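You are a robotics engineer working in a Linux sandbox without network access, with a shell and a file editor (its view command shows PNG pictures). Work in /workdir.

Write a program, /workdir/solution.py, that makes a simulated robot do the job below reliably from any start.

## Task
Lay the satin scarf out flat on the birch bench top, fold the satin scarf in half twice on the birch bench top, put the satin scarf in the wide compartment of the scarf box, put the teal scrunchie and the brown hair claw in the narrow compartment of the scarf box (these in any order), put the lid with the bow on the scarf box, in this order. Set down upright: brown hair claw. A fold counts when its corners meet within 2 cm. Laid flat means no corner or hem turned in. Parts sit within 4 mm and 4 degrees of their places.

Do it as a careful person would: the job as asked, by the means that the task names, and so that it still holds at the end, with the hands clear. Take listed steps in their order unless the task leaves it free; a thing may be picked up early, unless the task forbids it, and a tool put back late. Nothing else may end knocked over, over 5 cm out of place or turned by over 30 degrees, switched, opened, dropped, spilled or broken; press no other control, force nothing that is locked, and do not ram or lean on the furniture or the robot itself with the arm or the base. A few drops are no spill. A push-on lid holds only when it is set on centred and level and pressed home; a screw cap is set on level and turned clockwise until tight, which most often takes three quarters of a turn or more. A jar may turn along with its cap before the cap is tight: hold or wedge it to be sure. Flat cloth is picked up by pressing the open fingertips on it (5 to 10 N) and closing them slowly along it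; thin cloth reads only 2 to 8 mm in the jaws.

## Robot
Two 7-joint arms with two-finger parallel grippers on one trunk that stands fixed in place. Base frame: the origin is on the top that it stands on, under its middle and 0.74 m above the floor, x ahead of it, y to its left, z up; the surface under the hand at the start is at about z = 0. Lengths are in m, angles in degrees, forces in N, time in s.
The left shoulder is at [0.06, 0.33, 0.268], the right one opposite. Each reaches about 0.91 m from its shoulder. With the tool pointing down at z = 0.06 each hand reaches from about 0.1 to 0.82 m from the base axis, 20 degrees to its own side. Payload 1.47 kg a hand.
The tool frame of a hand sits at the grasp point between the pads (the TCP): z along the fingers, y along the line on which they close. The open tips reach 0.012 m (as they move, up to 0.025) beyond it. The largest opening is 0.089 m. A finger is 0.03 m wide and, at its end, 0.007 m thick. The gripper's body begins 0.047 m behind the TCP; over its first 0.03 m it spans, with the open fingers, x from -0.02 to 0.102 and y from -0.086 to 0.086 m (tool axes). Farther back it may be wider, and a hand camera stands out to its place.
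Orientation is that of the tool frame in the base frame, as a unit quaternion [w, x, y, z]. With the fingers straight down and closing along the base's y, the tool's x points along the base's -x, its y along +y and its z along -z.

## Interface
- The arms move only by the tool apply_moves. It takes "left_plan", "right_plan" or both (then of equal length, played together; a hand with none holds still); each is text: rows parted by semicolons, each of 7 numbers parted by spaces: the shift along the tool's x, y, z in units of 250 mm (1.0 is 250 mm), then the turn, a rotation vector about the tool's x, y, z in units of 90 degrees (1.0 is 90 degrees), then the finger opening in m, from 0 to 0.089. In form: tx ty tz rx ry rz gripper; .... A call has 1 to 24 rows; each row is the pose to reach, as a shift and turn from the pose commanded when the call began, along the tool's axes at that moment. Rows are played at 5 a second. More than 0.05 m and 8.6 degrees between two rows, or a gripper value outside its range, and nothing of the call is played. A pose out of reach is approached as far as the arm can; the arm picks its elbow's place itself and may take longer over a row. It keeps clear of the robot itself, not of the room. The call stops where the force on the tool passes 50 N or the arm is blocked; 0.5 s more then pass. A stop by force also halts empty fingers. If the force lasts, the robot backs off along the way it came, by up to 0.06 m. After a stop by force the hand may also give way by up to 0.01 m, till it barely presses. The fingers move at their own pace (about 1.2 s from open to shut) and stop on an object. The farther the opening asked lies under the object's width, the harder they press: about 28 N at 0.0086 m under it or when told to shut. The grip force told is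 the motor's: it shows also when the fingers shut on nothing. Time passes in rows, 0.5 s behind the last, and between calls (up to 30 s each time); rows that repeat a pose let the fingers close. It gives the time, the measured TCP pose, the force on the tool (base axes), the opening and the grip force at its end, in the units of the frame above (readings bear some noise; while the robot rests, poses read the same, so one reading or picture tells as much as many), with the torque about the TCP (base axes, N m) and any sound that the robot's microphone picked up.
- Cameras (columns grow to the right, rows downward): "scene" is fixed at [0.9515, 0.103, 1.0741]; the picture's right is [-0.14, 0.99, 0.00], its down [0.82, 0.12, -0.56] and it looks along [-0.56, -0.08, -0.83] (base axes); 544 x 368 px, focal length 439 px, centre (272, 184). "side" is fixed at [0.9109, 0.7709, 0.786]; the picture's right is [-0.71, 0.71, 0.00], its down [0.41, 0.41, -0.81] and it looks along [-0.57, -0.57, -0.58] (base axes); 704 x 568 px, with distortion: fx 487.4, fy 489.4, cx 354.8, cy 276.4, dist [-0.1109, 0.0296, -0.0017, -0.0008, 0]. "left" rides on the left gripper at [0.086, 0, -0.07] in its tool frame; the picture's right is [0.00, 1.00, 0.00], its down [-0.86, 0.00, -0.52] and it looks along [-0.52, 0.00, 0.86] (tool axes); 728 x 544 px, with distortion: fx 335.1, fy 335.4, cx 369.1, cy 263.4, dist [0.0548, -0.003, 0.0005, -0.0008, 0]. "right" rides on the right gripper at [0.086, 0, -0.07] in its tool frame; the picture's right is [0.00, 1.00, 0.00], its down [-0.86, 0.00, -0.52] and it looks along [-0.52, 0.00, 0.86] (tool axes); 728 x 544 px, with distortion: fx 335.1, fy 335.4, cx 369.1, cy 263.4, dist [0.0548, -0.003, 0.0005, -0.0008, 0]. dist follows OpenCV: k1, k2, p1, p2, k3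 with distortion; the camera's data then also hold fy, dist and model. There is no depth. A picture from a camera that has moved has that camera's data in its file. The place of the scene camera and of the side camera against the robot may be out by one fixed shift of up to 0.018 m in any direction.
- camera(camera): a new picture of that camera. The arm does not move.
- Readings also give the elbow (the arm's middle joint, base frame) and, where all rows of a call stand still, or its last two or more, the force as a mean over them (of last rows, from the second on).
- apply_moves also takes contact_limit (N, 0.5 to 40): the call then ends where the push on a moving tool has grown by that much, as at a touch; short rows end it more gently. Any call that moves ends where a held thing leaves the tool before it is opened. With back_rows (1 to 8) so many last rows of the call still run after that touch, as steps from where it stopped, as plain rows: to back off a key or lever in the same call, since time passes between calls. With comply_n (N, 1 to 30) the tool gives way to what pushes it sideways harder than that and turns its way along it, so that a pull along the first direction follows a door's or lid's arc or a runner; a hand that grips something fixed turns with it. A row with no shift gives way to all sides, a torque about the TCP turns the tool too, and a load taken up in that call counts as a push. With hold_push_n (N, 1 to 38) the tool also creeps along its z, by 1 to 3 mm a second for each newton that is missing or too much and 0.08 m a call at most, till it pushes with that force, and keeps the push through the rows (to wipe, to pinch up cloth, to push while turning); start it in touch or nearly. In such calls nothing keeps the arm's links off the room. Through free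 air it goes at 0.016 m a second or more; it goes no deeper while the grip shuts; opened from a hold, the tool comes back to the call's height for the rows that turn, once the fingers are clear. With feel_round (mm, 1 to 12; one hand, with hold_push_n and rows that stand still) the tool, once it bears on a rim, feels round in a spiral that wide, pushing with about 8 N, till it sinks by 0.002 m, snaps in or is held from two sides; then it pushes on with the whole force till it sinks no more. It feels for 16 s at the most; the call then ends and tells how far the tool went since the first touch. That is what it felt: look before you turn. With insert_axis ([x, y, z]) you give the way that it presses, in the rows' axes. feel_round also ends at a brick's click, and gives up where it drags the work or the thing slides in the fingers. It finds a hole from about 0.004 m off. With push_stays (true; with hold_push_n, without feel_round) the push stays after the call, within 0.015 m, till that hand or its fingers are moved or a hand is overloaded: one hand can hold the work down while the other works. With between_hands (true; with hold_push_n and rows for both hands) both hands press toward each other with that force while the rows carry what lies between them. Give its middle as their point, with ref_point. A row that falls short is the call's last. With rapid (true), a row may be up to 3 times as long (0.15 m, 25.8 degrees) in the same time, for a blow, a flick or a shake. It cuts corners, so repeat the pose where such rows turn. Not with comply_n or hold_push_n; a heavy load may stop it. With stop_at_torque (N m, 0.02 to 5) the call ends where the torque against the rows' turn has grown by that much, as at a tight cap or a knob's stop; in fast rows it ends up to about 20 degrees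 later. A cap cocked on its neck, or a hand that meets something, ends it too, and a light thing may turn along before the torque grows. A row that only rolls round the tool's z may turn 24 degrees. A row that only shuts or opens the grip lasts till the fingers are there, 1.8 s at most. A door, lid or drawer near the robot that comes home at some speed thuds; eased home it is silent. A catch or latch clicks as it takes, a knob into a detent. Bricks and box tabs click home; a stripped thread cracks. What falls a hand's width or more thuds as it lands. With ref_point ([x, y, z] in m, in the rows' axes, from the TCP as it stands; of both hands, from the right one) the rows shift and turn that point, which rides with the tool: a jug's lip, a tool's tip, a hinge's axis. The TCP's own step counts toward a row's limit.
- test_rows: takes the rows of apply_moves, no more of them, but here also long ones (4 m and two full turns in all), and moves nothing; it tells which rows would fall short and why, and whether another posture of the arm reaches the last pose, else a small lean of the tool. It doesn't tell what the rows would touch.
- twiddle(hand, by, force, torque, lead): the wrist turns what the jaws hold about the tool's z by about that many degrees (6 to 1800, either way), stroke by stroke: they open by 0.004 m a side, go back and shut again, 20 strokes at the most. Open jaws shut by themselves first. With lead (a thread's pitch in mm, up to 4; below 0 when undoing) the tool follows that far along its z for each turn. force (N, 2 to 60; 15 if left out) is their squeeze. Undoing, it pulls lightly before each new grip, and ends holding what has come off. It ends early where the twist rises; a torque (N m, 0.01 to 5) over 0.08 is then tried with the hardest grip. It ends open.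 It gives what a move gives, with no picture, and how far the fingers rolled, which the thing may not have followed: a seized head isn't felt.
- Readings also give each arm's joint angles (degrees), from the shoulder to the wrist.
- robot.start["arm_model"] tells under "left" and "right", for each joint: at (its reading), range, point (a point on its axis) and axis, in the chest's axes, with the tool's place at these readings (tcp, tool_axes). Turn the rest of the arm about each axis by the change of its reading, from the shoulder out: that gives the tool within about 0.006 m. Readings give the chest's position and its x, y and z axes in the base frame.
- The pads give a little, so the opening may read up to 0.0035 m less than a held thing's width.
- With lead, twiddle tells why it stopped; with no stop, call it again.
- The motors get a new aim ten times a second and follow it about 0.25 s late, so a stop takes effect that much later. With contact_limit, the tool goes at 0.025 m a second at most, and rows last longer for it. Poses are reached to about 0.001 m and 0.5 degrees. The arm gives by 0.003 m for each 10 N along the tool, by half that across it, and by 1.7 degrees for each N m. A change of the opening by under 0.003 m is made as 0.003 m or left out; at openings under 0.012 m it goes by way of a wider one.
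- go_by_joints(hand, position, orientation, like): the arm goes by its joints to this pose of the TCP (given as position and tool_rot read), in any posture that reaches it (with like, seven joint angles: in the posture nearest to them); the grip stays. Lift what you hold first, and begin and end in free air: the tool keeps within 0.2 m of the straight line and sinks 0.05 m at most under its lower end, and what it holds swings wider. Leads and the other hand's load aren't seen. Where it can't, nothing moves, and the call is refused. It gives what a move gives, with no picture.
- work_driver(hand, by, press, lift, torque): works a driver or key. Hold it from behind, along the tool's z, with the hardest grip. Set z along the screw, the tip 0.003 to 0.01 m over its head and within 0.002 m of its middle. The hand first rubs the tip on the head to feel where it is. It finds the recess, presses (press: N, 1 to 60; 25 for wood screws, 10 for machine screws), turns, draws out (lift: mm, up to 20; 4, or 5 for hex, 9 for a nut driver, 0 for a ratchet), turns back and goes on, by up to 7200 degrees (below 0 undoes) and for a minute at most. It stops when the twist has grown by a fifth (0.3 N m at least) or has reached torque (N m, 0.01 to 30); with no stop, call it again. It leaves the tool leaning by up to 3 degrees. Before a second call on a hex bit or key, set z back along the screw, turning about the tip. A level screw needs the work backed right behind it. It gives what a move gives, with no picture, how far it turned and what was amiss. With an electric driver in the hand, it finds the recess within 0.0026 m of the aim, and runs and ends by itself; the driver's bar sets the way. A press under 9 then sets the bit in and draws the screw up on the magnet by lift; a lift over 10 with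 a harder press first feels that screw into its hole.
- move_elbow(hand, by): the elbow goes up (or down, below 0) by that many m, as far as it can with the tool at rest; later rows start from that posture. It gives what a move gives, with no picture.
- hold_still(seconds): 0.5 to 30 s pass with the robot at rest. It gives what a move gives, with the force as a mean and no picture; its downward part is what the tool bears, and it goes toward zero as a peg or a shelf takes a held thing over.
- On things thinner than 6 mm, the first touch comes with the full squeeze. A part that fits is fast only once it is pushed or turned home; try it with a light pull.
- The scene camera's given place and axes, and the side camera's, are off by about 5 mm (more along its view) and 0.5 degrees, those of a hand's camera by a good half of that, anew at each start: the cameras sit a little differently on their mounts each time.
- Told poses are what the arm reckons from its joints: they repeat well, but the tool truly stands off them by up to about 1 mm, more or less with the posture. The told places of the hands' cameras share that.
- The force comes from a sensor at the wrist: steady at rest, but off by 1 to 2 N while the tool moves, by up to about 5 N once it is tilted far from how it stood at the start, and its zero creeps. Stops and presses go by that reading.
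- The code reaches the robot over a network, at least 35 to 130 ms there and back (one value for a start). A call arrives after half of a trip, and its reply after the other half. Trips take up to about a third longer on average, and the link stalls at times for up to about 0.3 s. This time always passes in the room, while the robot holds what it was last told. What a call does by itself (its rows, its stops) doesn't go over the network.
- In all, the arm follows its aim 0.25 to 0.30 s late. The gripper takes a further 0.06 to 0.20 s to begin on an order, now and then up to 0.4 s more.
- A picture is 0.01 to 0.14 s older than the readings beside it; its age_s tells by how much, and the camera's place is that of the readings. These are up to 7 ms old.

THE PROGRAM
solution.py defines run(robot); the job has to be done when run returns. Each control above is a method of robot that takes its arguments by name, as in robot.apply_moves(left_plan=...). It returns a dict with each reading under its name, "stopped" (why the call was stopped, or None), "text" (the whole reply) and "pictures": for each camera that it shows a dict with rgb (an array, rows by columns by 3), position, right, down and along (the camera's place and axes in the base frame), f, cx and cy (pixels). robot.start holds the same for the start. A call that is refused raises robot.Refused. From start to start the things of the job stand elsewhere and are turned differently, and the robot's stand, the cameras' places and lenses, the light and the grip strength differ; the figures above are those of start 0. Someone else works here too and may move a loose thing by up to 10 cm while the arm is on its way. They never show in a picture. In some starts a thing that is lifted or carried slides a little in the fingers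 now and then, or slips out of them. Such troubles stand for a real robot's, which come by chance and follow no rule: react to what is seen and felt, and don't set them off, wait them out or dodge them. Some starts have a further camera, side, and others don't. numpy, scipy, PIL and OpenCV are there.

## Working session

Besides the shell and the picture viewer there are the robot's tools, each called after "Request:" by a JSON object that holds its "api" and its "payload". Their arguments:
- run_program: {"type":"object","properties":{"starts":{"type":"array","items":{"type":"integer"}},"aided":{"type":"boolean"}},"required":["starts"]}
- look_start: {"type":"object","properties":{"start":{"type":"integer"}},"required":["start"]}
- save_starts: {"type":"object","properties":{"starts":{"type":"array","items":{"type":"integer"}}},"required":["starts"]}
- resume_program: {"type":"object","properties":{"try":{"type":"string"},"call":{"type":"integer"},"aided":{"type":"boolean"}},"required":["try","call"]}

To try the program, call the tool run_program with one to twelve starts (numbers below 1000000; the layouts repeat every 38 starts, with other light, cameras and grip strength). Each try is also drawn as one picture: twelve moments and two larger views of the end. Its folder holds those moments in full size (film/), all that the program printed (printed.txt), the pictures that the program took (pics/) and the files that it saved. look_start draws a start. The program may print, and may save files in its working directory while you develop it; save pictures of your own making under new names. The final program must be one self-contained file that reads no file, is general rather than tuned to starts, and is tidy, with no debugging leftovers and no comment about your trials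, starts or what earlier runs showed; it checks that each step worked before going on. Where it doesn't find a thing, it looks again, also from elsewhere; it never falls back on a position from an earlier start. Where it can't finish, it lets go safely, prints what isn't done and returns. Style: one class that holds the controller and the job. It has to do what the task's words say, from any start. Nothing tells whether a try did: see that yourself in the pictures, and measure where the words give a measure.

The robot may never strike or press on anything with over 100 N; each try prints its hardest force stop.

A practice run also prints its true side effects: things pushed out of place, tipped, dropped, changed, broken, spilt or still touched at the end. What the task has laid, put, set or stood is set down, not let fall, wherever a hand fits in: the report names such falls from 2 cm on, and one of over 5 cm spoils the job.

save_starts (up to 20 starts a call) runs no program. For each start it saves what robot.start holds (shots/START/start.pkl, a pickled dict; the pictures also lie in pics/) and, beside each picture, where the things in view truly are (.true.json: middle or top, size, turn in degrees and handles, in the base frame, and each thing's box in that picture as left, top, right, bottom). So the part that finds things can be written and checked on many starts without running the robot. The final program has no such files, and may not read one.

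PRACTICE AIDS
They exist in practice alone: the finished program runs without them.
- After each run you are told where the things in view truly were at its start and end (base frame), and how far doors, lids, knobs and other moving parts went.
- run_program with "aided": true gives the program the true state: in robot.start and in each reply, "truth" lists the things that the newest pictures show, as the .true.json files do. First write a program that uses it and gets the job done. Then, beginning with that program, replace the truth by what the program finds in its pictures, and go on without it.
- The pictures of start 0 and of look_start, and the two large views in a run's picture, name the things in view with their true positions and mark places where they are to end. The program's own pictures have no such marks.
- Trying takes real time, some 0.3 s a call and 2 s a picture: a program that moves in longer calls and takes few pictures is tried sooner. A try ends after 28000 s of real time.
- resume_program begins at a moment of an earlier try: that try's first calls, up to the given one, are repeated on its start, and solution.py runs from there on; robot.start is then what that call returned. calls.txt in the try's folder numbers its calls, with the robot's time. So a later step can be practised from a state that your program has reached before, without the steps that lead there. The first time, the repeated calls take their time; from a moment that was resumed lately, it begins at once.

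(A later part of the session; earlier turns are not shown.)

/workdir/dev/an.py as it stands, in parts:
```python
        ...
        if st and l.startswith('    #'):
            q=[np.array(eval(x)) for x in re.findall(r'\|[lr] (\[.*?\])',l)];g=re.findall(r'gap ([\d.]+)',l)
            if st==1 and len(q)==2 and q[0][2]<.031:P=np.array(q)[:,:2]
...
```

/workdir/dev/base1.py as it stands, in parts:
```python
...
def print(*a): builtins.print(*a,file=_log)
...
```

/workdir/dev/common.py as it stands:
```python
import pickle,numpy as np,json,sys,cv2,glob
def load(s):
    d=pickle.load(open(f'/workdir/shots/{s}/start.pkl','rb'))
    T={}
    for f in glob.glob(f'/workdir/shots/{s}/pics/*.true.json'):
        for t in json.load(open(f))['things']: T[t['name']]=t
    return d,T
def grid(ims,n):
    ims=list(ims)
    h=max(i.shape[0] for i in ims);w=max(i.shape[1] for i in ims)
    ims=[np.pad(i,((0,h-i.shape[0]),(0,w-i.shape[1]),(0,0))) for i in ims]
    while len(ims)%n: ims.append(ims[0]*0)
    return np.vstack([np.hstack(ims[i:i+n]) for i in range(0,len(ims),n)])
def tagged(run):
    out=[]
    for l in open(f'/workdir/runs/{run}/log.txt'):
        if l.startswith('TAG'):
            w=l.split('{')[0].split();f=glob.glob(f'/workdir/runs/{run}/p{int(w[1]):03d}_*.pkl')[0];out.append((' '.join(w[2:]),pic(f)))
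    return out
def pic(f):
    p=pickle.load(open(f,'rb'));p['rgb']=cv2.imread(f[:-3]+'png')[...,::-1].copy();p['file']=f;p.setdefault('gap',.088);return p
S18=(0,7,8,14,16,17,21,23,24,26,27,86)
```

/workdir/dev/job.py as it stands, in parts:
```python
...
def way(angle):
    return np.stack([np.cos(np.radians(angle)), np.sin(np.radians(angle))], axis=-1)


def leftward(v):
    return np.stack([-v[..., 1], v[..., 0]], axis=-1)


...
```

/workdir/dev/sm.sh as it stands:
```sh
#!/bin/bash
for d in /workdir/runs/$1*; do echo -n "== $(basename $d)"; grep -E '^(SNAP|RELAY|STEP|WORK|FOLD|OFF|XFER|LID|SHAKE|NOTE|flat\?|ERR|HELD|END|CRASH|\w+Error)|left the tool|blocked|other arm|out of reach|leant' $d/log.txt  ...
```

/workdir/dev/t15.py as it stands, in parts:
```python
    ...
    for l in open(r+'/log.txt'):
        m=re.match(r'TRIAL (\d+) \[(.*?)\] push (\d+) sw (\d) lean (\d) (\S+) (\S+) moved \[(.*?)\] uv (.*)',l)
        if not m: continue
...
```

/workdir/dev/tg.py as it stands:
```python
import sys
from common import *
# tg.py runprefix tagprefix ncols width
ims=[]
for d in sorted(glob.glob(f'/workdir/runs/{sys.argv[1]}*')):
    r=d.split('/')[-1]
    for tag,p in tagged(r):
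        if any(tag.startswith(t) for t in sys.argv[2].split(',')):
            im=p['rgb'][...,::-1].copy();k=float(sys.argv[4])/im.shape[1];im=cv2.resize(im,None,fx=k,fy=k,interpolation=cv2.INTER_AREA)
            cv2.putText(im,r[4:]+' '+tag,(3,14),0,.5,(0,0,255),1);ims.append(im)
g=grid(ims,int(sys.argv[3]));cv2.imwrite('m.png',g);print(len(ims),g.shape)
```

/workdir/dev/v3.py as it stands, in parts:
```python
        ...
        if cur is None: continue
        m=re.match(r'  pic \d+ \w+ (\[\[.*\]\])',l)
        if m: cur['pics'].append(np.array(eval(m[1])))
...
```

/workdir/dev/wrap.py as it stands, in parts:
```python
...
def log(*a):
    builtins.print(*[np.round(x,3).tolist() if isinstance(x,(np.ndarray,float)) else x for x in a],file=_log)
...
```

Request:
{"api": "run_program", "payload": {"starts": [611,612,615,638,657,679,665,672,708,712,719,700], "aided": true}}

```text
start 611: the program ran to its end; ended at 384 s after 222 calls; force stops 0; side effects: none; picture: runs/025_start611/film.png
truly, at the start (base frame, m): satin scarf middle [0.363, -0.017, 0.021], its own corners [[0.391, -0.078, 0.0], [0.435, 0.042, 0.0], [0.256, 0.06, 0.001], [0.25, -0.114, 0.0]], 29% lying open; birch bench top top [0.238, -0.03, 0.0], turned 90.0 degrees; wide compartment of the scarf box top [0.46, 0.335, 0.004], turned 90.0 degrees; teal scrunchie middle [0.241, 0.27, 0.014], its own corners [[0.251, 0.296, 0.015], [0.213, 0.275, 0.013], [0.24, 0.241, 0.013], [0.269, 0.277, 0.014]], 71% lying open; narrow compartment of the scarf box top [0.603, 0.335, 0.004], turned 90.0 degrees; brown hair claw middle [0.18, 0.212, 0.019], turned -129.0 degrees; scarf box middle [0.497, 0.335, 0.021], turned 90.0 degrees; scarf box lid middle [0.477, -0.421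, 0.021], turned -85.0 degrees; small dish middle [0.21, 0.241, 0.005], turned -137.0 degrees
truly, at the end (base frame, m): satin scarf middle [0.324, -0.089, 0.008], its own corners [[0.54, -0.045, 0.0], [0.377, -0.237, 0.027], [0.28, -0.061, 0.0], [0.235, 0.125, 0.001]], 62% lying open; birch bench top top [0.238, -0.03, 0.0], turned 90.0 degrees; wide compartment of the scarf box top [0.459, 0.329, 0.004], turned 90.0 degrees; teal scrunchie middle [0.241, 0.27, 0.014], its own corners [[0.251, 0.296, 0.015], [0.213, 0.275, 0.013], [0.24, 0.241, 0.013], [0.269, 0.277, 0.014]], 71% lying open; narrow compartment of the scarf box top [0.603, 0.33, 0.004], turned 90.0 degrees; brown hair claw middle [0.18, 0.212, 0.019], turned -129.0 degrees; scarf box middle [0.496, 0.33, 0.021], turned 90.0 degrees; scarf box lid middle [0.477, -0.421, 0.021], turned -85.0 degrees; red scrunchie middle [0.24, -0.464, 0.014], its own corners [[0.263, -0.48, 0.014], [0.26, -0.444, 0.013], [0.216, -0.447, 0.013], [0.217, -0.48, 0.014]], 71% lying open; pink hair claw middle [0.24, -0.546, 0.019], turned 90.0 degrees; order tray middle [0.195, -0.505, 0.006], turned 90.0 degrees; ribbon reel middle [0.15, -0.464, 0.015], turned 90.0 degrees; hair pin tin middle [0.15, -0.546, 0.014], turned 90.0 degrees

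start 612: the program ran to its end; ended at 460 s after 286 calls; force stops 1, the hardest at 60 N; side effects: scarf is still touched; picture: runs/025_start612/film.png
truly, at the start (base frame, m): satin scarf middle [0.415, 0.036, 0.018], its own corners [[0.475, -0.037, 0.0], [0.49, 0.098, 0.0], [0.354, 0.153, 0.001], [0.258, -0.088, 0.0]], 41% lying open; birch bench top top [0.238, -0.03, 0.0], turned 90.0 degrees; wide compartment of the scarf box top [0.441, 0.25, 0.004], turned 81.0 degrees; teal scrunchie middle [0.235, 0.194, 0.014], its own corners [[0.258, 0.178, 0.015], [0.248, 0.221, 0.013], [0.208, 0.202, 0.013], [0.236, 0.165, 0.014]], 71% lying open; narrow compartment of the scarf box top [0.583, 0.228, 0.004], turned 81.0 degrees; brown hair claw middle [0.196, 0.268, 0.019], turned 126.0 degrees; scarf box middle [0.478, 0.244, 0.021], turned 81.0 degrees; scarf box lid middle [0.477, -0.319, 0.021], turned -159.0 degrees; small dish middle [0.215, 0.232, 0.005], turned 118.0 degrees
truly, at the end (base frame, m): satin scarf middle [0.501, -0.017, 0.004], its own corners [[0.543, 0.078, 0.011], [0.546, 0.092, 0.003], [0.551, 0.09, 0.005], [0.56, 0.09, 0.004]], 24% lying open; birch bench top top [0.238, -0.03, 0.0], turned 90.0 degrees; wide compartment of the scarf box top [0.439, 0.248, 0.004], turned 83.0 degrees; teal scrunchie middle [0.235, 0.194, 0.014], its own corners [[0.258, 0.178, 0.015], [0.248, 0.221, 0.013], [0.208, 0.202, 0.013], [0.236, 0.165, 0.014]], 71% lying open; narrow compartment of the scarf box top [0.581, 0.23, 0.004], turned 83.0 degrees; brown hair claw middle [0.196, 0.268, 0.019], turned 126.0 degrees; scarf box middle [0.476, 0.244, 0.021], turned 83.0 degrees; scarf box lid middle [0.481, -0.5,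 0.021], turned 180.0 degrees; red scrunchie middle [0.24, -0.464, 0.014], its own corners [[0.263, -0.48, 0.014], [0.26, -0.444, 0.013], [0.216, -0.446, 0.013], [0.217, -0.48, 0.014]], 71% lying open; pink hair claw middle [0.24, -0.546, 0.019], turned 90.0 degrees; order tray middle [0.195, -0.505, 0.006], turned 90.0 degrees; ribbon reel middle [0.15, -0.464, 0.015], turned 90.0 degrees; hair pin tin middle [0.15, -0.546, 0.014], turned 90.0 degrees; small dish middle [0.215, 0.232, 0.005], turned 118.0 degrees; teal postal box right front ear middle [0.391, 0.136, -0.353], turned to -0.0 degrees (shut 90.0, open 0.0)
truly, parts that move: teal postal box right front ear turns from 90 (shut) to 0 (open) degrees: -0 at the start, -0 to -0 on the way, -0 at the end; teal postal box right side turns from 90 (shut) to 0 (open) degrees: 0 at the start, 0 to 0 on the way, 0 at the end; teal postal box right back ear turns from 90 (shut) to 0 (open) degrees: 0 at the start, 0 to 0 on the way, 0 at the end

start 615: the program ran to its end; ended at 465 s after 298 calls; force stops 0; side effects: scarf is still touched; picture: runs/025_start615/film.png
truly, at the start (base frame, m): satin scarf middle [0.374, 0.011, 0.019], its own corners [[0.419, -0.051, 0.0], [0.482, 0.057, 0.0], [0.306, 0.172, 0.004], [0.247, -0.104, 0.0]], 39% lying open; birch bench top top [0.238, -0.03, 0.0], turned 90.0 degrees; wide compartment of the scarf box top [0.52, 0.219, 0.004], turned -75.0 degrees; teal scrunchie middle [0.241, 0.217, 0.014], its own corners [[0.261, 0.197, 0.015], [0.258, 0.241, 0.013], [0.216, 0.229, 0.013], [0.237, 0.188, 0.014]], 69% lying open; narrow compartment of the scarf box top [0.381, 0.183, 0.004], turned -75.0 degrees; brown hair claw middle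 [0.214, 0.296, 0.019], turned 117.0 degrees; scarf box middle [0.484, 0.21, 0.021], turned -75.0 degrees; scarf box lid middle [0.46, -0.308, 0.021], turned -12.0 degrees; small dish middle [0.228, 0.257, 0.005], turned 109.0 degrees
truly, at the end (base frame, m): satin scarf middle [0.515, -0.081, 0.004], its own corners [[0.611, -0.018, 0.011], [0.604, -0.009, 0.015], [0.593, -0.012, 0.017], [0.61, -0.011, 0.0]], 23% lying open; birch bench top top [0.238, -0.03, 0.0], turned 90.0 degrees; wide compartment of the scarf box top [0.517, 0.218, 0.004], turned -75.0 degrees; teal scrunchie middle [0.241, 0.217, 0.014], its own corners [[0.261, 0.197, 0.015], [0.258, 0.241, 0.013], [0.216, 0.229, 0.013], [0.237, 0.188, 0.014]], 69% lying open; narrow compartment of the scarf box top [0.378, 0.182, 0.004], turned -75.0 degrees; brown hair claw middle [0.214, 0.296, 0.019], turned 117.0 degrees; scarf box middle [0.482, 0.209, 0.021], turned -75.0 degrees; scarf box lid middle [0.48, -0.5, 0.021], turned -90.0 degrees; red scrunchie middle [0.24, -0.464, 0.014], its own corners [[0.263, -0.48, 0.014], [0.26, -0.444, 0.013], [0.216, -0.446, 0.013], [0.217, -0.48, 0.014]], 71% lying open; pink hair claw middle [0.24, -0.546, 0.019], turned 90.0 degrees; order tray middle [0.195, -0.505, 0.006], turned 90.0 degrees; ribbon reel middle [0.15, -0.464, 0.015], turned 90.0 degrees; hair pin tin middle [0.15, -0.546, 0.014], turned 90.0 degrees; small dish middle [0.228, 0.257, 0.005], turned 109.0 degrees

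start 638: the program ran to its end; ended at 351 s after 202 calls; force stops 1, the hardest at 50 N; side effects: none; picture: runs/025_start638/film.png
truly, at the start (base frame, m): satin scarf middle [0.445, -0.059, 0.021], its own corners [[0.482, -0.09, 0.0], [0.453, 0.021, 0.002], [0.322, -0.027, 0.0], [0.408, -0.215, 0.0]], 32% lying open; birch bench top top [0.238, -0.03, 0.0], turned 90.0 degrees; wide compartment of the scarf box top [0.542, 0.165, 0.004], turned -176.0 degrees; teal scrunchie middle [0.262, 0.214, 0.014], its own corners [[0.274, 0.24, 0.015], [0.234, 0.222, 0.013], [0.26, 0.186, 0.013], [0.291, 0.22, 0.014]], 71% lying open; narrow compartment of the scarf box top [0.533, 0.308, 0.004], turned -176.0 degrees; brown hair claw middle [0.197, 0.161, 0.019], turned -133.0 degrees; scarf box middle [0.539, 0.202, 0.021], turned -176.0 degrees; scarf box lid middle [0.473, -0.343, 0.021], turned 96.0 degrees; small dish middle [0.23, 0.188, 0.005], turned -141.0 degrees
truly, at the end (base frame, m): satin scarf middle [0.337, -0.166, 0.003], its own corners [[0.436, -0.322, 0.001], [0.273, -0.362, 0.0], [0.332, -0.012, 0.0], [0.473, 0.026, 0.002]], 68% lying open; birch bench top top [0.238, -0.03, 0.0], turned 90.0 degrees; wide compartment of the scarf box top [0.542, 0.159, 0.004], turned -176.0 degrees; teal scrunchie middle [0.262, 0.214, 0.014], its own corners [[0.274, 0.24, 0.015], [0.234, 0.222, 0.013], [0.26, 0.186, 0.013], [0.291, 0.22, 0.014]], 71% lying open; narrow compartment of the scarf box top [0.533, 0.303, 0.004], turned -176.0 degrees; brown hair claw middle [0.197, 0.161, 0.019], turned -133.0 degrees; scarf box middle [0.54, 0.196, 0.021], turned -176.0 degrees; scarf box lid middle [0.481, -0.54, 0.021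], turned 90.0 degrees; small dish middle [0.23, 0.188, 0.005], turned -141.0 degrees
truly, parts that move: teal postal box right side turns from 90 (shut) to 0 (open) degrees: 0 at the start, 0 to 0 on the way, 0 at the end

start 657: the program ran to its end; ended at 368 s after 224 calls; force stops 0; side effects: none; picture: runs/025_start657/film.png
truly, at the start (base frame, m): satin scarf middle [0.315, -0.034, 0.018], its own corners [[0.351, -0.116, 0.0], [0.41, 0.004, 0.0], [0.243, 0.04, 0.0], [0.183, -0.134, 0.0]], 32% lying open; birch bench top top [0.238, -0.03, 0.0], turned 90.0 degrees; wide compartment of the scarf box top [0.534, 0.393, 0.004], turned 6.0 degrees; teal scrunchie middle [0.275, 0.151, 0.014], its own corners [[0.287, 0.125, 0.015], [0.299, 0.167, 0.013], [0.256, 0.171, 0.013], [0.261, 0.125, 0.014]], 71% lying open; narrow compartment of the scarf box top [0.548, 0.25, 0.004], turned 6.0 degrees; brown hair claw middle [0.278, 0.235, 0.019], turned 96.0 degrees; scarf box middle [0.537, 0.356, 0.021], turned 6.0 degrees; scarf box lid middle [0.49, -0.434, 0.021], turned -12.0 degrees; small dish middle [0.276, 0.193, 0.005], turned 88.0 degrees
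truly, at the end (base frame, m): satin scarf middle [0.3, -0.129, 0.003], its own corners [[0.238, 0.055, 0.004], [0.222, 0.04, 0.0], [0.215, -0.303, 0.001], [0.209, -0.292, 0.003]], 48% lying open; birch bench top top [0.238, -0.03, 0.0], turned 90.0 degrees; wide compartment of the scarf box top [0.534, 0.39, 0.004], turned 6.0 degrees; teal scrunchie middle [0.275, 0.151, 0.014], its own corners [[0.287, 0.125, 0.015], [0.3, 0.167, 0.013], [0.256, 0.171, 0.013], [0.261, 0.125, 0.014]], 73% lying open; narrow compartment of the scarf box top [0.548, 0.247, 0.004], turned 6.0 degrees; brown hair claw middle [0.278, 0.235, 0.019], turned 96.0 degrees; scarf box middle [0.538, 0.353, 0.021], turned 6.0 degrees; scarf box lid middle [0.48, -0.481, 0.021], turned -90.0 degrees; small dish middle [0.276, 0.193, 0.005], turned 88.0 degrees

start 679: the program ran to its end; ended at 379 s after 233 calls; force stops 2, the hardest at 50 N; side effects: none; picture: runs/025_start679/film.png
truly, at the start (base frame, m): satin scarf middle [0.368, -0.034, 0.02], its own corners [[0.447, -0.109, 0.004], [0.451, 0.038, 0.002], [0.287, 0.076, 0.005], [0.227, -0.144, 0.002]], 29% lying open; birch bench top top [0.238, -0.03, 0.0], turned 90.0 degrees; wide compartment of the scarf box top [0.437, 0.196, 0.004], turned 97.0 degrees; teal scrunchie middle [0.222, 0.25, 0.014], its own corners [[0.238, 0.226, 0.015], [0.244, 0.27, 0.013], [0.2, 0.267, 0.013], [0.213, 0.222, 0.014]], 71% lying open; narrow compartment of the scarf box top [0.58, 0.215, 0.004], turned 97.0 degrees; brown hair claw middle [0.211, 0.333, 0.019], turned 105.0 degrees; scarf box middle [0.474, 0.201, 0.021], turned 97.0 degrees; scarf box lid middle [0.477, -0.386, 0.021], turned -79.0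 degrees; small dish middle [0.217, 0.291, 0.005], turned 97.0 degrees
truly, at the end (base frame, m): satin scarf middle [0.49, -0.196, 0.006], its own corners [[0.632, -0.126, 0.0], [0.477, -0.333, 0.001], [0.479, -0.077, 0.007], [0.352, -0.03, 0.0]], 53% lying open; birch bench top top [0.238, -0.03, 0.0], turned 90.0 degrees; wide compartment of the scarf box top [0.437, 0.191, 0.004], turned 98.0 degrees; teal scrunchie middle [0.222, 0.25, 0.014], its own corners [[0.238, 0.226, 0.015], [0.244, 0.27, 0.013], [0.2, 0.267, 0.013], [0.213, 0.222, 0.014]], 71% lying open; narrow compartment of the scarf box top [0.579, 0.21, 0.004], turned 98.0 degrees; brown hair claw middle [0.211, 0.333, 0.019], turned 105.0 degrees; scarf box middle [0.473, 0.196, 0.021], turned 98.0 degrees; scarf box lid middle [0.459, -0.5, 0.021], turned -90.0 degrees; small dish middle [0.217, 0.291, 0.005], turned 97.0 degrees

start 665: the program ran to its end; ended at 229 s after 141 calls; force stops 0; side effects: none; picture: runs/025_start665/film.png
truly, at the start (base frame, m): satin scarf middle [0.321, -0.002, 0.017], its own corners [[0.407, -0.091, 0.002], [0.422, 0.046, 0.0], [0.202, 0.047, 0.0], [0.212, -0.162, 0.0]], 44% lying open; birch bench top top [0.238, -0.03, 0.0], turned 90.0 degrees; wide compartment of the scarf box top [0.525, 0.305, 0.004], turned -178.0 degrees; teal scrunchie middle [0.203, 0.326, 0.014], its own corners [[0.184, 0.346, 0.015], [0.185, 0.302, 0.013], [0.228, 0.312, 0.013], [0.208, 0.354, 0.014]], 73% lying open; narrow compartment of the scarf box top [0.52, 0.449, 0.004], turned -178.0 degrees; brown hair claw middle [0.228, 0.245, 0.019], turned -65.0 degrees; scarf box middle [0.524, 0.342, 0.021], turned -178.0 degrees; scarf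 box lid middle [0.482, -0.437, 0.021], turned -169.0 degrees; small dish middle [0.215, 0.285, 0.005], turned -73.0 degrees
truly, at the end (base frame, m): satin scarf middle [0.335, 0.048, 0.004], its own corners [[0.233, 0.117, 0.0], [0.232, 0.12, 0.001], [0.232, 0.117, 0.001], [0.354, 0.003, 0.008]], 26% lying open; birch bench top top [0.238, -0.03, 0.0], turned 90.0 degrees; wide compartment of the scarf box top [0.525, 0.305, 0.004], turned -178.0 degrees; teal scrunchie middle [0.203, 0.326, 0.014], its own corners [[0.184, 0.346, 0.015], [0.185, 0.302, 0.013], [0.228, 0.312, 0.013], [0.208, 0.354, 0.014]], 73% lying open; narrow compartment of the scarf box top [0.52, 0.449, 0.004], turned -178.0 degrees; brown hair claw middle [0.228, 0.245, 0.019], turned -65.0 degrees; scarf box middle [0.524, 0.342, 0.021], turned -178.0 degrees; scarf box lid middle [0.482, -0.437, 0.021], turned -169.0 degrees; red scrunchie middle [0.24, -0.464, 0.014], its own corners [[0.263, -0.48, 0.014], [0.26, -0.444, 0.013], [0.216, -0.446, 0.013], [0.217, -0.48, 0.014]], 71% lying open; pink hair claw middle [0.24, -0.546, 0.019], turned 90.0 degrees; small dish middle [0.215, 0.285, 0.005], turned -73.0 degrees; order tray middle [0.195, -0.505, 0.006], turned 90.0 degrees; ribbon reel middle [0.15, -0.464, 0.015], turned 90.0 degrees; hair pin tin middle [0.15, -0.546, 0.014], turned 90.0 degrees
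crash

start 672: the program ran to its end; ended at 395 s after 230 calls; force stops 0; side effects: none; picture: runs/025_start672/film.png
truly, at the start (base frame, m): satin scarf middle [0.429, 0.103, 0.021], its own corners [[0.415, 0.035, 0.0], [0.522, 0.048, 0.0], [0.525, 0.218, 0.004], [0.255, 0.118, 0.0]], 35% lying open; birch bench top top [0.288, 0.164, 0.0], turned 45.0 degrees; wide compartment of the scarf box top [0.68, 0.259, 0.004], turned 38.0 degrees; teal scrunchie middle [0.568, 0.43, 0.014], its own corners [[0.588, 0.449, 0.015], [0.544, 0.447, 0.013], [0.555, 0.404, 0.013], [0.597, 0.425, 0.014]], 73% lying open; narrow compartment of the scarf box top [0.769, 0.146, 0.004], turned 38.0 degrees; brown hair claw middle [0.488, 0.404, 0.019], turned -154.0 degrees; scarf box middle [0.703, 0.23, 0.021], turned 38.0 degrees; scarf box lid middle [0.261, -0.183, 0.021], turned 122.0 degrees; small dish middle [0.528, 0.417, 0.005], turned -162.0 degrees
truly, at the end (base frame, m): satin scarf middle [0.688, 0.274, 0.013], its own corners [[0.634, 0.223, 0.006], [0.698, 0.154, 0.013], [0.718, 0.167, 0.007], [0.69, 0.168, 0.007]], 25% lying open; birch bench top top [0.288, 0.164, 0.0], turned 45.0 degrees; wide compartment of the scarf box top [0.675, 0.265, 0.004], turned 39.0 degrees; teal scrunchie middle [0.568, 0.43, 0.014], its own corners [[0.588, 0.449, 0.015], [0.544, 0.447, 0.013], [0.555, 0.404, 0.013], [0.597, 0.425, 0.014]], 73% lying open; narrow compartment of the scarf box top [0.764, 0.152, 0.004], turned 39.0 degrees; brown hair claw middle [0.488, 0.404, 0.019], turned -154.0 degrees; scarf box middle [0.698, 0.236, 0.021], turned 39.0 degrees; scarf box lid middle [0.34, 0.52, 0.021], turned 135.0 degrees

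start 708: the program ran to its end; ended at 73 s after 46 calls; force stops 0; side effects: none; picture: runs/025_start708/film.png
truly, at the start (base frame, m): satin scarf middle [0.264, 0.105, 0.019], its own corners [[0.277, 0.03, 0.0], [0.371, 0.112, 0.0], [0.22, 0.18, 0.0], [0.085, 0.043, 0.0]], 36% lying open; birch bench top top [0.217, 0.235, 0.0], turned 45.0 degrees; wide compartment of the scarf box top [0.613, 0.327, 0.004], turned 40.0 degrees; teal scrunchie middle [0.388, 0.446, 0.014], its own corners [[0.371, 0.424, 0.015], [0.414, 0.432, 0.013], [0.398, 0.473, 0.013], [0.359, 0.447, 0.014]], 70% lying open; narrow compartment of the scarf box top [0.706, 0.218, 0.004], turned 40.0 degrees; brown hair claw middle [0.464, 0.482, 0.019], turned 33.0 degrees; scarf box middle [0.637, 0.299, 0.021], turned 40.0 degrees; scarf box lid middle [0.18, -0.121, 0.021], turned -39.0 degrees; small dish middle [0.426, 0.464, 0.005], turned 25.0 degrees
truly, at the end (base frame, m): satin scarf middle [0.264, 0.105, 0.019], its own corners [[0.277, 0.03, 0.0], [0.371, 0.112, 0.0], [0.22, 0.18, 0.0], [0.085, 0.043, 0.0]], 36% lying open; birch bench top top [0.217, 0.235, 0.0], turned 45.0 degrees; wide compartment of the scarf box top [0.613, 0.327, 0.004], turned 40.0 degrees; teal scrunchie middle [0.388, 0.446, 0.014], its own corners [[0.371, 0.424, 0.015], [0.414, 0.432, 0.013], [0.398, 0.473, 0.013], [0.359, 0.447, 0.014]], 70% lying open; narrow compartment of the scarf box top [0.706, 0.218, 0.004], turned 40.0 degrees; brown hair claw middle [0.464, 0.482, 0.019], turned 33.0 degrees; scarf box middle [0.637, 0.299, 0.021], turned 40.0 degrees; scarf box lid middle [0.18, -0.121, 0.021], turned -39.0 degrees; small dish middle [0.426, 0.464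, 0.005], turned 25.0 degrees

start 712: the program ran to its end; ended at 395 s after 226 calls; force stops 0; side effects: none; picture: runs/025_start712/film.png
truly, at the start (base frame, m): satin scarf middle [0.391, 0.024, 0.02], its own corners [[0.419, -0.066, 0.0], [0.495, 0.056, 0.001], [0.32, 0.15, 0.003], [0.21, -0.007, 0.0]], 31% lying open; birch bench top top [0.238, -0.03, 0.0], turned 90.0 degrees; wide compartment of the scarf box top [0.443, 0.262, 0.004], turned 82.0 degrees; teal scrunchie middle [0.239, 0.146, 0.014], its own corners [[0.262, 0.13, 0.015], [0.25, 0.172, 0.013], [0.211, 0.153, 0.013], [0.24, 0.117, 0.014]], 73% lying open; narrow compartment of the scarf box top [0.585, 0.242, 0.004], turned 82.0 degrees; brown hair claw middle [0.196, 0.218, 0.019], turned 129.0 degrees; scarf box middle [0.48, 0.257, 0.021], turned 82.0 degrees; scarf box lid middle [0.469, -0.451, 0.021], turned -175.0 degrees; small dish middle [0.217, 0.182, 0.005], turned 121.0 degrees
truly, at the end (base frame, m): satin scarf middle [0.419, -0.178, 0.002], its own corners [[0.249, -0.265, 0.0], [0.235, -0.025, 0.003], [0.58, 0.003, 0.0], [0.603, -0.296, 0.001]], 84% lying open; birch bench top top [0.238, -0.03, 0.0], turned 90.0 degrees; wide compartment of the scarf box top [0.442, 0.257, 0.004], turned 82.0 degrees; teal scrunchie middle [0.239, 0.146, 0.014], its own corners [[0.262, 0.131, 0.015], [0.25, 0.173, 0.013], [0.211, 0.153, 0.013], [0.24, 0.117, 0.014]], 73% lying open; narrow compartment of the scarf box top [0.584, 0.238, 0.004], turned 82.0 degrees; brown hair claw middle [0.196, 0.218, 0.019], turned 129.0 degrees; scarf box middle [0.478, 0.252, 0.021], turned 82.0 degrees; scarf box lid middle [0.48, -0.479, 0.021], turned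 -90.0 degrees; small dish middle [0.217, 0.182, 0.005], turned 121.0 degrees

start 719: the program ran to its end; ended at 470 s after 288 calls; force stops 0; side effects: scarf is still touched; picture: runs/025_start719/film.png
truly, at the start (base frame, m): satin scarf middle [0.375, -0.025, 0.018], its own corners [[0.445, -0.121, 0.0], [0.43, 0.035, 0.0], [0.278, 0.025, 0.0], [0.301, -0.148, 0.0]], 38% lying open; birch bench top top [0.238, -0.03, 0.0], turned 90.0 degrees; wide compartment of the scarf box top [0.448, 0.267, 0.004], turned 96.0 degrees; teal scrunchie middle [0.227, 0.164, 0.014], its own corners [[0.244, 0.142, 0.015], [0.247, 0.186, 0.013], [0.204, 0.18, 0.013], [0.219, 0.137, 0.014]], 73% lying open; narrow compartment of the scarf box top [0.591, 0.282, 0.004], turned 96.0 degrees; brown hair claw middle [0.212, 0.247, 0.019], turned 109.0 degrees; scarf box middle [0.485, 0.271, 0.021], turned 96.0 degrees; scarf box lid middle [0.483, -0.401, 0.021], turned 0.0 degrees; small dish middle [0.219, 0.206, 0.005], turned 101.0 degrees
truly, at the end (base frame, m): satin scarf middle [0.446, 0.271, 0.009], its own corners [[0.352, 0.351, 0.004], [0.354, 0.344, 0.006], [0.338, 0.321, 0.005], [0.349, 0.323, 0.008]], 26% lying open; birch bench top top [0.238, -0.03, 0.0], turned 90.0 degrees; wide compartment of the scarf box top [0.448, 0.263, 0.004], turned 97.0 degrees; teal scrunchie middle [0.227, 0.164, 0.014], its own corners [[0.244, 0.142, 0.015], [0.247, 0.186, 0.013], [0.204, 0.18, 0.013], [0.219, 0.137, 0.014]], 73% lying open; narrow compartment of the scarf box top [0.591, 0.279, 0.004], turned 97.0 degrees; brown hair claw middle [0.212, 0.247, 0.019], turned 109.0 degrees; scarf box middle [0.485, 0.267, 0.021],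 turned 97.0 degrees; scarf box lid middle [0.48, -0.514, 0.021], turned 0.0 degrees; red scrunchie middle [0.24, -0.464, 0.014], its own corners [[0.263, -0.48, 0.014], [0.26, -0.444, 0.013], [0.216, -0.446, 0.013], [0.217, -0.48, 0.014]], 71% lying open; pink hair claw middle [0.24, -0.546, 0.019], turned 90.0 degrees; small dish middle [0.219, 0.206, 0.005], turned 101.0 degrees; order tray middle [0.195, -0.505, 0.006], turned 90.0 degrees; ribbon reel middle [0.15, -0.464, 0.015], turned 90.0 degrees; hair pin tin middle [0.15, -0.546, 0.014], turned 90.0 degrees

start 700: the program ran to its end; ended at 386 s after 224 calls; force stops 0; side effects: none; picture: runs/025_start700/film.png
truly, at the start (base frame, m): satin scarf middle [0.388, 0.015, 0.025], its own corners [[0.407, -0.074, 0.0], [0.479, 0.056, 0.0], [0.33, 0.098, 0.009], [0.216, 0.001, 0.002]], 32% lying open; birch bench top top [0.238, -0.03, 0.0], turned 90.0 degrees; wide compartment of the scarf box top [0.427, 0.176, 0.004], turned 96.0 degrees; teal scrunchie middle [0.23, 0.284, 0.014], its own corners [[0.214, 0.307, 0.015], [0.21, 0.263, 0.013], [0.253, 0.267, 0.013], [0.239, 0.312, 0.014]], 71% lying open; narrow compartment of the scarf box top [0.57, 0.19, 0.004], turned 96.0 degrees; brown hair claw middle [0.243, 0.201, 0.019], turned -73.0 degrees; scarf box middle [0.464, 0.179, 0.021], turned 96.0 degrees; scarf box lid middle [0.48, -0.411, 0.021], turned 12.0 degrees; small dish middle [0.237, 0.242, 0.005], turned -81.0 degrees
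truly, at the end (base frame, m): satin scarf middle [0.356, -0.146, 0.004], its own corners [[0.556, -0.279, 0.001], [0.455, -0.01, 0.0], [0.171, 0.01, 0.0], [0.211, -0.332, 0.004]], 88% lying open; birch bench top top [0.238, -0.03, 0.0], turned 90.0 degrees; wide compartment of the scarf box top [0.427, 0.17, 0.004], turned 96.0 degrees; teal scrunchie middle [0.23, 0.284, 0.014], its own corners [[0.214, 0.307, 0.015], [0.21, 0.263, 0.013], [0.253, 0.267, 0.013], [0.239, 0.312, 0.014]], 71% lying open; narrow compartment of the scarf box top [0.57, 0.186, 0.004], turned 96.0 degrees; brown hair claw middle [0.243, 0.201, 0.019], turned -73.0 degrees; scarf box middle [0.464, 0.174, 0.021], turned 96.0 degrees; scarf box lid middle [0.48, -0.52, 0.021], turned 90.0 degrees; small dish middle [0.237, 0.242, 0.005], turned -81.0 degrees
```

```bash
cd /workdir/dev; ./sm.sh 025 'out of reach, approached as far as the arm can: row 1( /|$)' | cut -c1-420; grep -A30 CRASH ../runs/025_start665/log.txt | tail -12 | cut -c1-160
```

```text
== 025_start611NOTE room A.28 A.77 A.81 LOSTr#66 LOSTr#74 A.61 A.87 A.99 
 FOLD 1 dz .025 t=220 #123 84 6.7 [-348 -3 -341 0][-169 -170 170 176] o[-2 -2][4 -3]  HELD 2.0 2.0 o[8 5][2 1][-172 2 -170 4][-171 -171 173 176] low [-22 2 -21 9][-171 -170 176 175] ERR True 5 [350 168 357 173] 1.01 [6 4 7 8][-173 -174 175 176] 
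 FOLD 2 dz -.025 t=255 #149 -5 5.2 [-353 -352 -4 -3][84 82 83 81] o[-3 -1][2 -3]  HELD 3.3 2.3 o[5 7][-1 -4][-180 -180 0 2][80 82 86 84] low [-32 -31 0 2][78 79 89 87] ERR True 15 [169 180 177 172] 1.02 [-1 3 1 2][76 79 89 87] 
 XFER #176 [-2 2 0 1][-6 -4 6 4] HELD 3.6 ERR False 31 [175 191 177 186] 1.12 [-16 -11 15 11][-1 2 -2 2] | None t=322 A.28 SHAKE A.45 A.64 NOTE cap END t=384 wall=2192 
== 025_start612NOTE room A.41 A.9 A.98 
 FOLD 1 dz .025 t=124 #72 85 5.8 [-344 1 -340 2][-172 -175 172 175] o[0 -3][1 -1]  HELD 2.0 2.0 o[5 4][0 -4][-171 5 -166 7][-168 -175 166 173] low [-24 6 -19 7][-171 -174 165 172] ERR True 6 [347 167 349 171] .97 [7 6 4 7][-172 -174 174 174] 
 FOLD 2 dz -.025 t=157 #98 -4 5.1 [-348 -347 -2 1][87 84 87 85] o[0 0][4 -1]  HELD 2.0 2.4 NOTE behind z[0 42 7 2] low [-350 -315 -6 -3][78 77 97 96] ERR False 347 [172 344 167 351] 1.96 [-370 -347 -28 -24][80 80 109 107] ERR True 23 [172 344 167 351] .98 [-370 -347 -28 -24][80 80 109 107] 
 FOLD 2 dz -.025 t=187 #119 0 4.9 [-344 -321 -1 3][87 85 88 86] o[-1 1][0 -1]  NOTE jam HELD 2.9 1.8 o[5 7][3 2][-173 -172 2 6][86 79 92 90] low [-30 -28 6 10][90 83 92 89] ERR True 19 [168 184 180 167] 1.01 [3 19 6 10][90 84 93 89] 
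 XFER #150 [-6 9 -3 0][1 -5 4 0] HELD 2.4 ERR True 18 [173 177 175 177] 1.02 [-11 5 3 3][0 -6 3 3] | None t=261 A.25 SHAKE A.41 A.77 A.98 
 FOLD 1 dz -.025 t=370 #220 91 5.2 [-338 9 -348 -7][-174 -167 171 168] o[-1 -1][0 -3]  HELD 1.5 2.0 o[-6 5][22 17][-161 16 -174 -22][-169 -146 146 189] low [-15 18 -37 -18][-153 -145 157 193] ERR True 17 [169 342 168 357] .98 [12 19 -3 -18][-152 -146 187 194] 
 FOLD 2 dz 0 t=405 #247 4 4.9 [-348 -340 -1 -7][73 87 83 90] o[-5 1][4 3]  HELD 2.4 2.0 o[7 14][3 2][-175 -173 2 -3][63 81 86 89] low [-28 -22 -1 -6][64 81 87 90] ERR True 29 [172 174 179 165] 1.0 [5 8 0 -5][64 86 87 89] 
 XFER #277 [3 6 -2 -7][-17 5 5 8] NOTE cap END t=460 wall=2407 
== 025_start615NOTE room NOTE room A.4 A.97 
 FOLD 1 dz .025 t=95 #60 90 15.0 [-344 4 -338 -1][-174 -172 176 176] o[-2 -1][1 0]  HELD 2.0 2.0 o[15 5][1 -2][-169 8 -168 7][-170 -175 174 174] low [-21 8 -17 17][-170 -174 171 172] ERR True 7 [347 165 357 167] .97 [6 8 10 16][-174 -175 173 172] 
 FOLD 2 dz -.025 t=127 #86 -1 5.7 [-350 -351 -4 -3][83 77 83 85] o[-2 -1][-1 -7]  LOSTl#96 HELD .0 2.7 low [-345 -348 -1 -2][73 62 86 88] ERR False 347 [345 164 352 168] 1.94 [-345 -348 -1 -2][75 70 86 88] ERR True 7 [345 164 352 168] .97 [-345 -348 -1 -2][75 70 86 88] 
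 FOLD 2 dz -.025 t=154 #107 0 5.8 [-345 -348 -1 -2][84 79 85 87] o[-4 -2][4 -2]  HELD 3.2 2.7 o[1 4][6 2][-176 -176 1 -2][87 79 91 91] low [-34 -33 6 0][91 82 94 93] ERR True 19 [172 180 175 171] 1.0 [-9 9 6 0][91 84 94 93] 
 XFER #133 [-10 7 5 -1][1 -7 3 3] HELD 2.0 ERR False 41 [177 173 177 187] 1.11 [-15 9 0 6][-5 -23 16 12] | None t=217 A.28 SHAKE A.43 A.48 A.84 A1.0 
 FOLD 1 dz -.025 t=379 #233 86 1.3 [-337 6 -347 -3][-172 -173 172 175] o[-1 -4][4 0]  HELD 2.0 2.0 o[13 7][5 0][-168 13 -172 3][-164 -171 174 177] low [-17 19 -20 4][-165 -171 176 176] ERR True 18 [346 171 358 172] 1.0 [8 19 11 4][-171 -170 177 176] 
 FOLD 2 dz 0 t=414 #260 -2 5.5 [-350 -350 -3 -3][79 86 77 88] o[-3 0][-3 -6]  HELD 2.7 4.4 o[7 11][0 -2][-176 -176 5 5][74 83 77 88] low [-29 -29 8 7][80 88 80 89] ERR True 22 [176 170 179 173] .99 [-5 2 9 7][83 91 81 88] 
 XFER #286 [-8 -1 6 4][-2 5 -5 2] HELD 2.0 NOTE cap END t=465 wall=2410 
== 025_start638NOTE room A.31 A.61 A.72 A.98 
 FOLD 1 dz .025 t=177 #98 91 15.7 [-337 8 -346 -7][-165 -172 169 171] o[-2 2][3 -2]  HELD 2.0 1.5 o[10 19][5 2][-161 25 -175 -7][-158 -168 169 174] low [-7 29 -24 -6][-156 -170 174 173] ERR True 12 [169 345 169 360] .98 [25 32 4 -6][-166 -169 178 173] 
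 FOLD 2 dz -.025 t=213 #124 5 6.8 [-348 -351 -7 -3][74 84 78 86] o[-2 -1][-5 1]  HELD 3.6 2.0 o[7 -1][16 10][-178 -178 -10 -10][70 81 95 103] low [-35 -35 0 -4][83 94 97 107] ERR True 21 [172 176 180 171] .99 [21 18 14 9][85 101 93 101] 
 XFER #152 [5 3 -1 -6][-10 6 -2 6] NOTE jam HELD 1.8 ERR False 178 [172 207 158 124] .99 [1 10 -46 35][80 -98 -51 69] | the scarf does not lie folded in the wide compartment t=284 A.25 SHAKE A.48 A.7 NOTE cap END t=351 wall=2047 
== 025_start657NOTE room A.31 A.91 A.98 
 FOLD 1 dz -.025 t=122 #72 87 6.7 [-344 3 -345 -1][-173 -174 172 172] o[-1 -2][1 -2]  HELD 2.0 2.0 o[7 10][3 2][-169 13 -169 4][-169 -170 170 175] low [-13 15 -21 8][-165 -169 175 176] ERR True 6 [345 166 360 169] .96 [12 16 5 8][-172 -169 174 176] 
 FOLD 2 dz 0 t=156 #99 -1 5.7 [-348 -347 -1 -3][84 81 83 87] o[1 -1][3 -6]  NOTE jam LOSTl#108 HELD .0 9.5 low [-343 -343 1 -1][79 75 89 93] ERR False 344 [343 167 354 170] 1.94 [-343 -343 1 -1][80 77 89 93] ERR True 4 [343 167 354 170] .97 [-343 -343 1 -1][80 77 89 93] 
 FOLD 2 dz 0 t=188 #118 0 5.8 [-343 -343 1 -1][85 82 82 87] o[-1 0][2 -4]  HELD 2.4 3.7 o[3 4][7 4][-172 -172 1 -2][74 72 91 94] low [-33 -33 10 5][82 81 90 93] ERR True 12 [179 172 177 168] 1.0 [1 14 12 7][87 88 89 92] 
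 XFER #145 [-7 5 3 -2][-2 -1 0 3] HELD 2.0 ERR True 33 [185 165 181 173] 1.08 [-14 8 -6 11][-4 -16 14 6] | None t=256 A.27 SHAKE A.39 A.46 A.47 NOTE cap END t=368 wall=2158 
== 025_start665NOTE room A.43 LOSTr#35 A.43 A.74 A.99 
 FOLD 1 dz -.025 t=146 #84 -177 6.2 [-342 4 -335 1][-168 -174 173 171] o[-3 0][8 2]  HELD 2.4 1.9 o[7 7][6 5][-166 10 -170 7][-144 -169 180 175] low [-15 10 -21 19][-145 -169 181 182] ERR True 16 [359 169 344 172] .97 [12 11 21 16][-169 -168 174 180] 
 FOLD 2 dz 0 t=179 #111 90 4.1 [-353 -347 -4 -5][78 84 88 87] o[-4 -2][5 2]  NOTE jam HELD 9.1 4.0 o[6 17][4 5][-198 -182 -6 -7][-64 86 93 92] low [-121 -34 -4 -6][-30 87 92 91] ERR True 169 [174 175 174 171] .98 [-120 -6 -3 -6][-29 92 92 91] ERR False 3 [174 175 174 171] .49 [-120 -6 -3 -6][-29 92 92 91] CRASH Traceback (most recent call last): TypeError: unsupported operand type(s) for -: 'NoneType' and 'NoneType' 
== 025_start672NOTE room A.34 A.46 A.48 A.51 SHAKE A.63 A.93 A.98 
 FOLD 1 dz -.025 t=286 #153 137 5.7 [-344 -2 -339 7][-171 -171 175 172] o[-2 0][3 3]  HELD 2.1 1.5 o[10 8][1 -2][-170 -2 -164 12][-163 -173 165 171] low [-19 0 -13 17][-166 -172 160 171] ERR True 12 [165 341 166 355] .97 [2 0 10 17][-173 -173 170 171] 
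 FOLD 2 dz 0 t=319 #179 -134 7.0 [-346 -345 -2 -1][-82 -84 -79 -86] o[-2 -1][-1 -1]  HELD 3.2 3.6 o[7 10][3 3][-174 -173 4 6][-80 -84 -74 -82] low [-30 -29 5 6][-77 -80 -79 -87] ERR True 13 [175 167 171 170] 1.0 [3 8 6 6][-77 -79 -81 -86] 
 XFER #208 [-3 2 1 0][4 2 0 -5] HELD 2.5 ERR True 101 [186 179 172 159] 1.02 [11 30 27 -68][-3 17 -6 -8] | the scarf does not lie folded in the wide compartment t=389 A.25 NOTE cap END t=395 wall=2185 
== 025_start679NOTE room NOTE room A.27 A.68 LOSTr#77 A.58 A1.0 
 FOLD 1 dz -.025 t=176 #104 91 7.8 [-347 6 -348 -7][-174 -173 172 173] o[-1 0][1 -2]  HELD 2.0 2.0 o[9 10][7 1][-170 14 -173 -3][-170 -171 173 178] low [-15 17 -23 1][-165 -170 176 178] ERR True 18 [171 349 171 356] .99 [13 19 4 2][-164 -170 182 180] 
 FOLD 2 dz 0 t=212 #130 3 4.8 [-348 -350 -4 2][83 86 82 89] o[0 -2][4 2]  HELD 4.5 2.8 o[-12 -17][-8 -12][-173 -174 -11 -11][84 85 69 76] low [-49 -48 -12 -11][70 72 75 80] ERR True 20 [172 176 180 175] 1.02 [-22 -13 -10 -11][72 73 77 80] 
 XFER #161 [-8 1 4 3][-4 -3 2 5] HELD 1.7 ERR False 81 [187 171 174 178] 1.13 [-14 7 8 -1][22 -19 -41 38] | the scarf does not lie folded in the wide compartment t=278 A.28 LOSTl#197 SHAKE A.25 SHAKE A.37 A.54 NOTE cap END t=379 wall=2135 
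== 025_start700NOTE room A.33 A.92 A.98 
 FOLD 1 dz 0 t=128 #73 87 11.4 [-342 4 -344 0][-167 -171 171 173] o[-1 -2][2 -3]  HELD 2.0 2.0 o[9 7][3 -3][-169 10 -171 9][-154 -172 172 173] low [-18 16 -22 13][-154 -172 173 174] ERR True 13 [344 167 357 170] .97 [-1 11 5 13][-173 -173 174 173] 
 FOLD 2 dz .025 t=167 #100 -2 6.0 [-349 -350 -3 -3][86 78 75 87] o[-2 -1][5 -3]  HELD 3.2 3.2 o[2 13][8 4][-177 -175 -7 -9][87 67 88 95] low [-40 -35 -2 -5][92 74 90 97] ERR True 16 [173 169 178 175] .99 [-8 1 -2 -4][92 80 89 94] 
 XFER #127 [-5 4 1 -1][3 -9 0 5] HELD 2.0 ERR False 74 [185 175 186 169] 1.17 [-30 10 12 8][32 -20 -19 8] | the scarf does not lie folded in the wide compartment t=234 A.29 SHAKE A.25 SHAKE A.43 A.43 A.89 NOTE cap END t=385 wall=2174 
== 025_start708NOTE room NOTE room NOTE room NOTE room | there is no free place for the lid t=39 NOTE room | there is no free place for the lid t=54 NOTE room | there is no free place for the lid t=67 END t=73 wall=122 
== 025_start712NOTE room A.3 A.97 
 FOLD 1 dz 0 t=93 #57 93 5.5 [-348 -2 -339 0][-175 -174 176 164] o[-2 -1][-1 -1]  HELD 2.1 2.1 o[13 6][2 -5][-171 4 -169 8][-174 -177 171 164] low [-21 5 -14 17][-172 -176 168 163] ERR True 8 [166 346 164 357] .96 [6 5 13 18][-175 -176 172 166] 
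 FOLD 2 dz .025 t=129 #84 1 5.0 [-343 -349 -1 0][85 80 83 82] o[2 -2][3 0]  HELD 2.7 2.1 o[9 5][7 5][-172 -173 8 6][82 76 87 86] low [-29 -27 16 12][88 81 89 86] ERR True 12 [170 175 179 172] 1.0 [8 18 14 10][92 86 93 90] 
 XFER #113 [-4 5 2 -2][1 -4 3 0] NOTE jam HELD 1.5 ERR False 182 [221 143 135 178] 1.04 [35 9 -75 31][72 -109 3 34] | the scarf does not lie folded in the wide compartment t=194 A.26 SHAKE A.39 A.66 NOTE jam A.83 A.9 A.86 NOTE cap END t=395 wall=2119 
== 025_start719NOTE room LOSTr#29 A.37 A.85 A.98 A.99 
 FOLD 1 dz 0 t=172 #95 86 5.7 [-346 -2 -340 -1][-172 -174 169 172] o[-4 -3][3 -3]  HELD 1.6 2.0 o[11 10][-2 0][-170 6 -168 5][-171 -176 167 169] low [-18 8 -12 8][-173 -177 168 170] ERR True 8 [348 168 352 172] .99 [11 8 8 8][-176 -177 172 171] 
 FOLD 2 dz .025 t=208 #121 -2 5.1 [-345 -346 1 2][83 84 84 81] o[-1 -1][1 -2]  HELD 2.7 3.2 o[3 6][7 7][-174 -174 0 1][77 79 94 92] low [-31 -31 3 4][86 88 97 95] ERR True 12 [165 178 179 167] .99 [1 12 1 3][97 97 102 98] 
 XFER #151 [-4 7 -3 -1][-1 -2 4 0] NOTE jam HELD 2.4 ERR True 18 [177 166 185 174] 1.04 [-2 11 -4 -6][-1 -1 1 0] | None t=283 A.26 SHAKE A.57 A.99 
 FOLD 1 dz .025 t=344 #200 89 5.5 [-351 -1 -340 3][-168 -174 169 173] o[1 -1][2 -1]  HELD 1.6 2.4 o[9 11][0 0][-173 10 -164 7][-170 -175 173 171] low [-17 11 -13 8][-173 -175 176 171] ERR True 6 [351 166 358 171] .99 [12 11 9 8][-176 -175 176 171] 
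 FOLD 2 dz -.025 t=378 #226 0 5.3 [-348 -353 -1 -2][81 82 85 84] o[2 1][-1 -6]  NOTE jam HELD 2.0 9.6 NOTE behind z[0 41 5 0] low [-344 -318 3 2][76 81 91 90] ERR False 347 [171 347 172 356] 1.98 [-344 -343 3 2][78 82 91 90] ERR True 5 [171 347 172 356] .99 [-344 -343 3 2][78 82 91 90] 
 FOLD 2 dz -.025 t=409 #248 1 5.5 [-349 -348 -2 -3][83 86 84 83] o[-1 0][-5 -6]  HELD 3.6 4.0 o[8 10][4 2][-174 -176 1 1][74 81 90 90] low [-30 -30 10 9][83 90 91 90] ERR True 14 [173 176 177 173] .99 [1 7 10 9][90 93 91 90] 
 XFER #274 [-6 0 3 2][-1 2 0 -1] HELD 2.4 NOTE cap END t=470 wall=2410 
    ~~~~^^^^^^^^^^^^
  File "solution.py", line 1158, in box_scarf
    outline = self.fold(self.fold(self.lay_flat(), 1), 2)
  File "solution.py", line 1120, in fold
    self.fold_over(self.corners_of(outline), layers)
    ~~~~~~~~~~~~~~^^^^^^^^^^^^^^^^^^^^^^^^^^^^^^^^^^
  File "solution.py", line 1440, in fold_over
    c,P,near,far=s.plan_fold(corners,layers);s.u=u=unit((far-near).sum(0));C=s.tc()[:,:2];s.o=far.mean(0);C=C-C.mean(0);top=C@u<0
                                                         ~~~^~~~~
TypeError: unsupported operand type(s) for -: 'NoneType' and 'NoneType'

END t=229 wall=1254
```

```bash
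cd /workdir/dev; cat > v8.py <<'E'
from common import *
import re,sys
from job import unit,length,leftward,way
for d in sorted(glob.glob('/workdir/runs/025*')):
    L=open(d+'/log.txt').read().split('\n')
    for i,l in enumerate(L):
        if l.startswith('FOLD 2'): u=way(float(l.split()[6]))
        if l.startswith('XFER'):
            want=np.array([[int(x) for x in g.split()] for g in re.findall(r'\[(.*?)\]',l)]).T
            P=[np.array(eval(re.match(r'  pic \d+ \w+ (\[\[.*\]\])',x)[1])) for x in L[i:i+60] if x.startswith('  pic')]
            if len(P)<2: continue
            c=(P[0]-P[0].mean(0))[:,:2]@np.c_[u,leftward(u)]*1e3
            import itertools
            I=list(min(itertools.permutations(range(4)),key=lambda p:np.abs(c[list(p)]-want).sum()))
            F=[(re.search(r'F\[(.*?)\]',x)[1].replace(' ',''),re.search(r'gap ([\d.]+)',x)[1][3:]) for x in L[i:i+45] if x.startswith('    #')]
            k=[n for n,x in enumerate([x for x in L[i:i+45] if x.startswith('    #')]) if 'contact' in x]
            print(d[-3:],np.int32(np.round((P[1]-P[0])[I,:2]@u*1e3)),*F[k[0]+1:k[0]+5] if k else '')
E
python3 v8.py | tr -d "'" ; python3 tg.py 025 pin4 4 380
```

```text
611 [4 3 4 4] (0.6,0.9,7.7, 399) (0.0,0.5,8.4, 399) (-0.9,0.3,10.1, 04) (0.2,-0.2,0.1, 036)
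612 [3 5 9 9] (0.2,0.5,7.1, 392) (0.4,0.6,7.7, 396) (0.7,1.2,9.2, 396) (-1.5,-0.1,11.0, 029)
615 [-13 -13 -14 -14] (0.2,1.2,6.4, 396) (0.3,1.4,7.9, 396) (0.2,1.6,9.7, 399) (-1.3,-0.2,10.6, 024)
615 [16 20 20 21] (-0.2,0.9,5.9, 393) (0.1,0.9,6.8, 396) (0.1,0.4,8.5, 396) (-1.5,0.7,10.3, 027)
638 [-5 -6 -5 -5] (-0.2,1.4,7.2, 392) (0.3,1.1,7.2, 392) (0.7,1.1,8.4, 392) (-0.9,-0.5,9.3, 108)
657 [-10 -11  -8  -8] (0.1,0.1,5.9, 394) (0.7,0.8,6.9, 401) (-0.8,0.0,9.5, 027) (0.0,0.0,-0.2, 02)
672 [17 19 20 20] (-0.8,0.2,7.8, 395) (-0.8,-0.3,8.7, 395) (1.0,0.8,10.9, 032) (-0.1,0.1,-0.6, 025)
679 [-5  1  4  4] (0.8,0.5,5.4, 392) (0.8,0.7,6.1, 392) (-0.4,0.2,7.6, 017) (0.1,0.2,-0.6, 017)
700 [11 11 11 12] (0.6,0.4,6.9, 4) (0.8,0.9,8.5, 404) (-0.9,-0.7,10.4, 023) (0.2,0.4,0.4, 02)
712 [4 6 6 6] (0.6,1.3,7.6, 399) (0.9,1.0,7.9, 399) (0.5,1.8,10.0, 399) (-1.2,0.6,11.5, 108)
719 [-7 -6 -6 -7] (0.7,1.1,6.8, 396) (0.9,1.0,7.8, 396) (1.3,0.8,9.3, 396) (-0.7,-0.4,10.8, 112)
719 [-15 -12 -12 -12] (0.7,0.8,5.9, 392) (1.0,0.8,7.1, 392) (1.0,1.3,9.3, 392) (-1.0,0.6,11.0, 027)
12 (852, 1520, 3)
```

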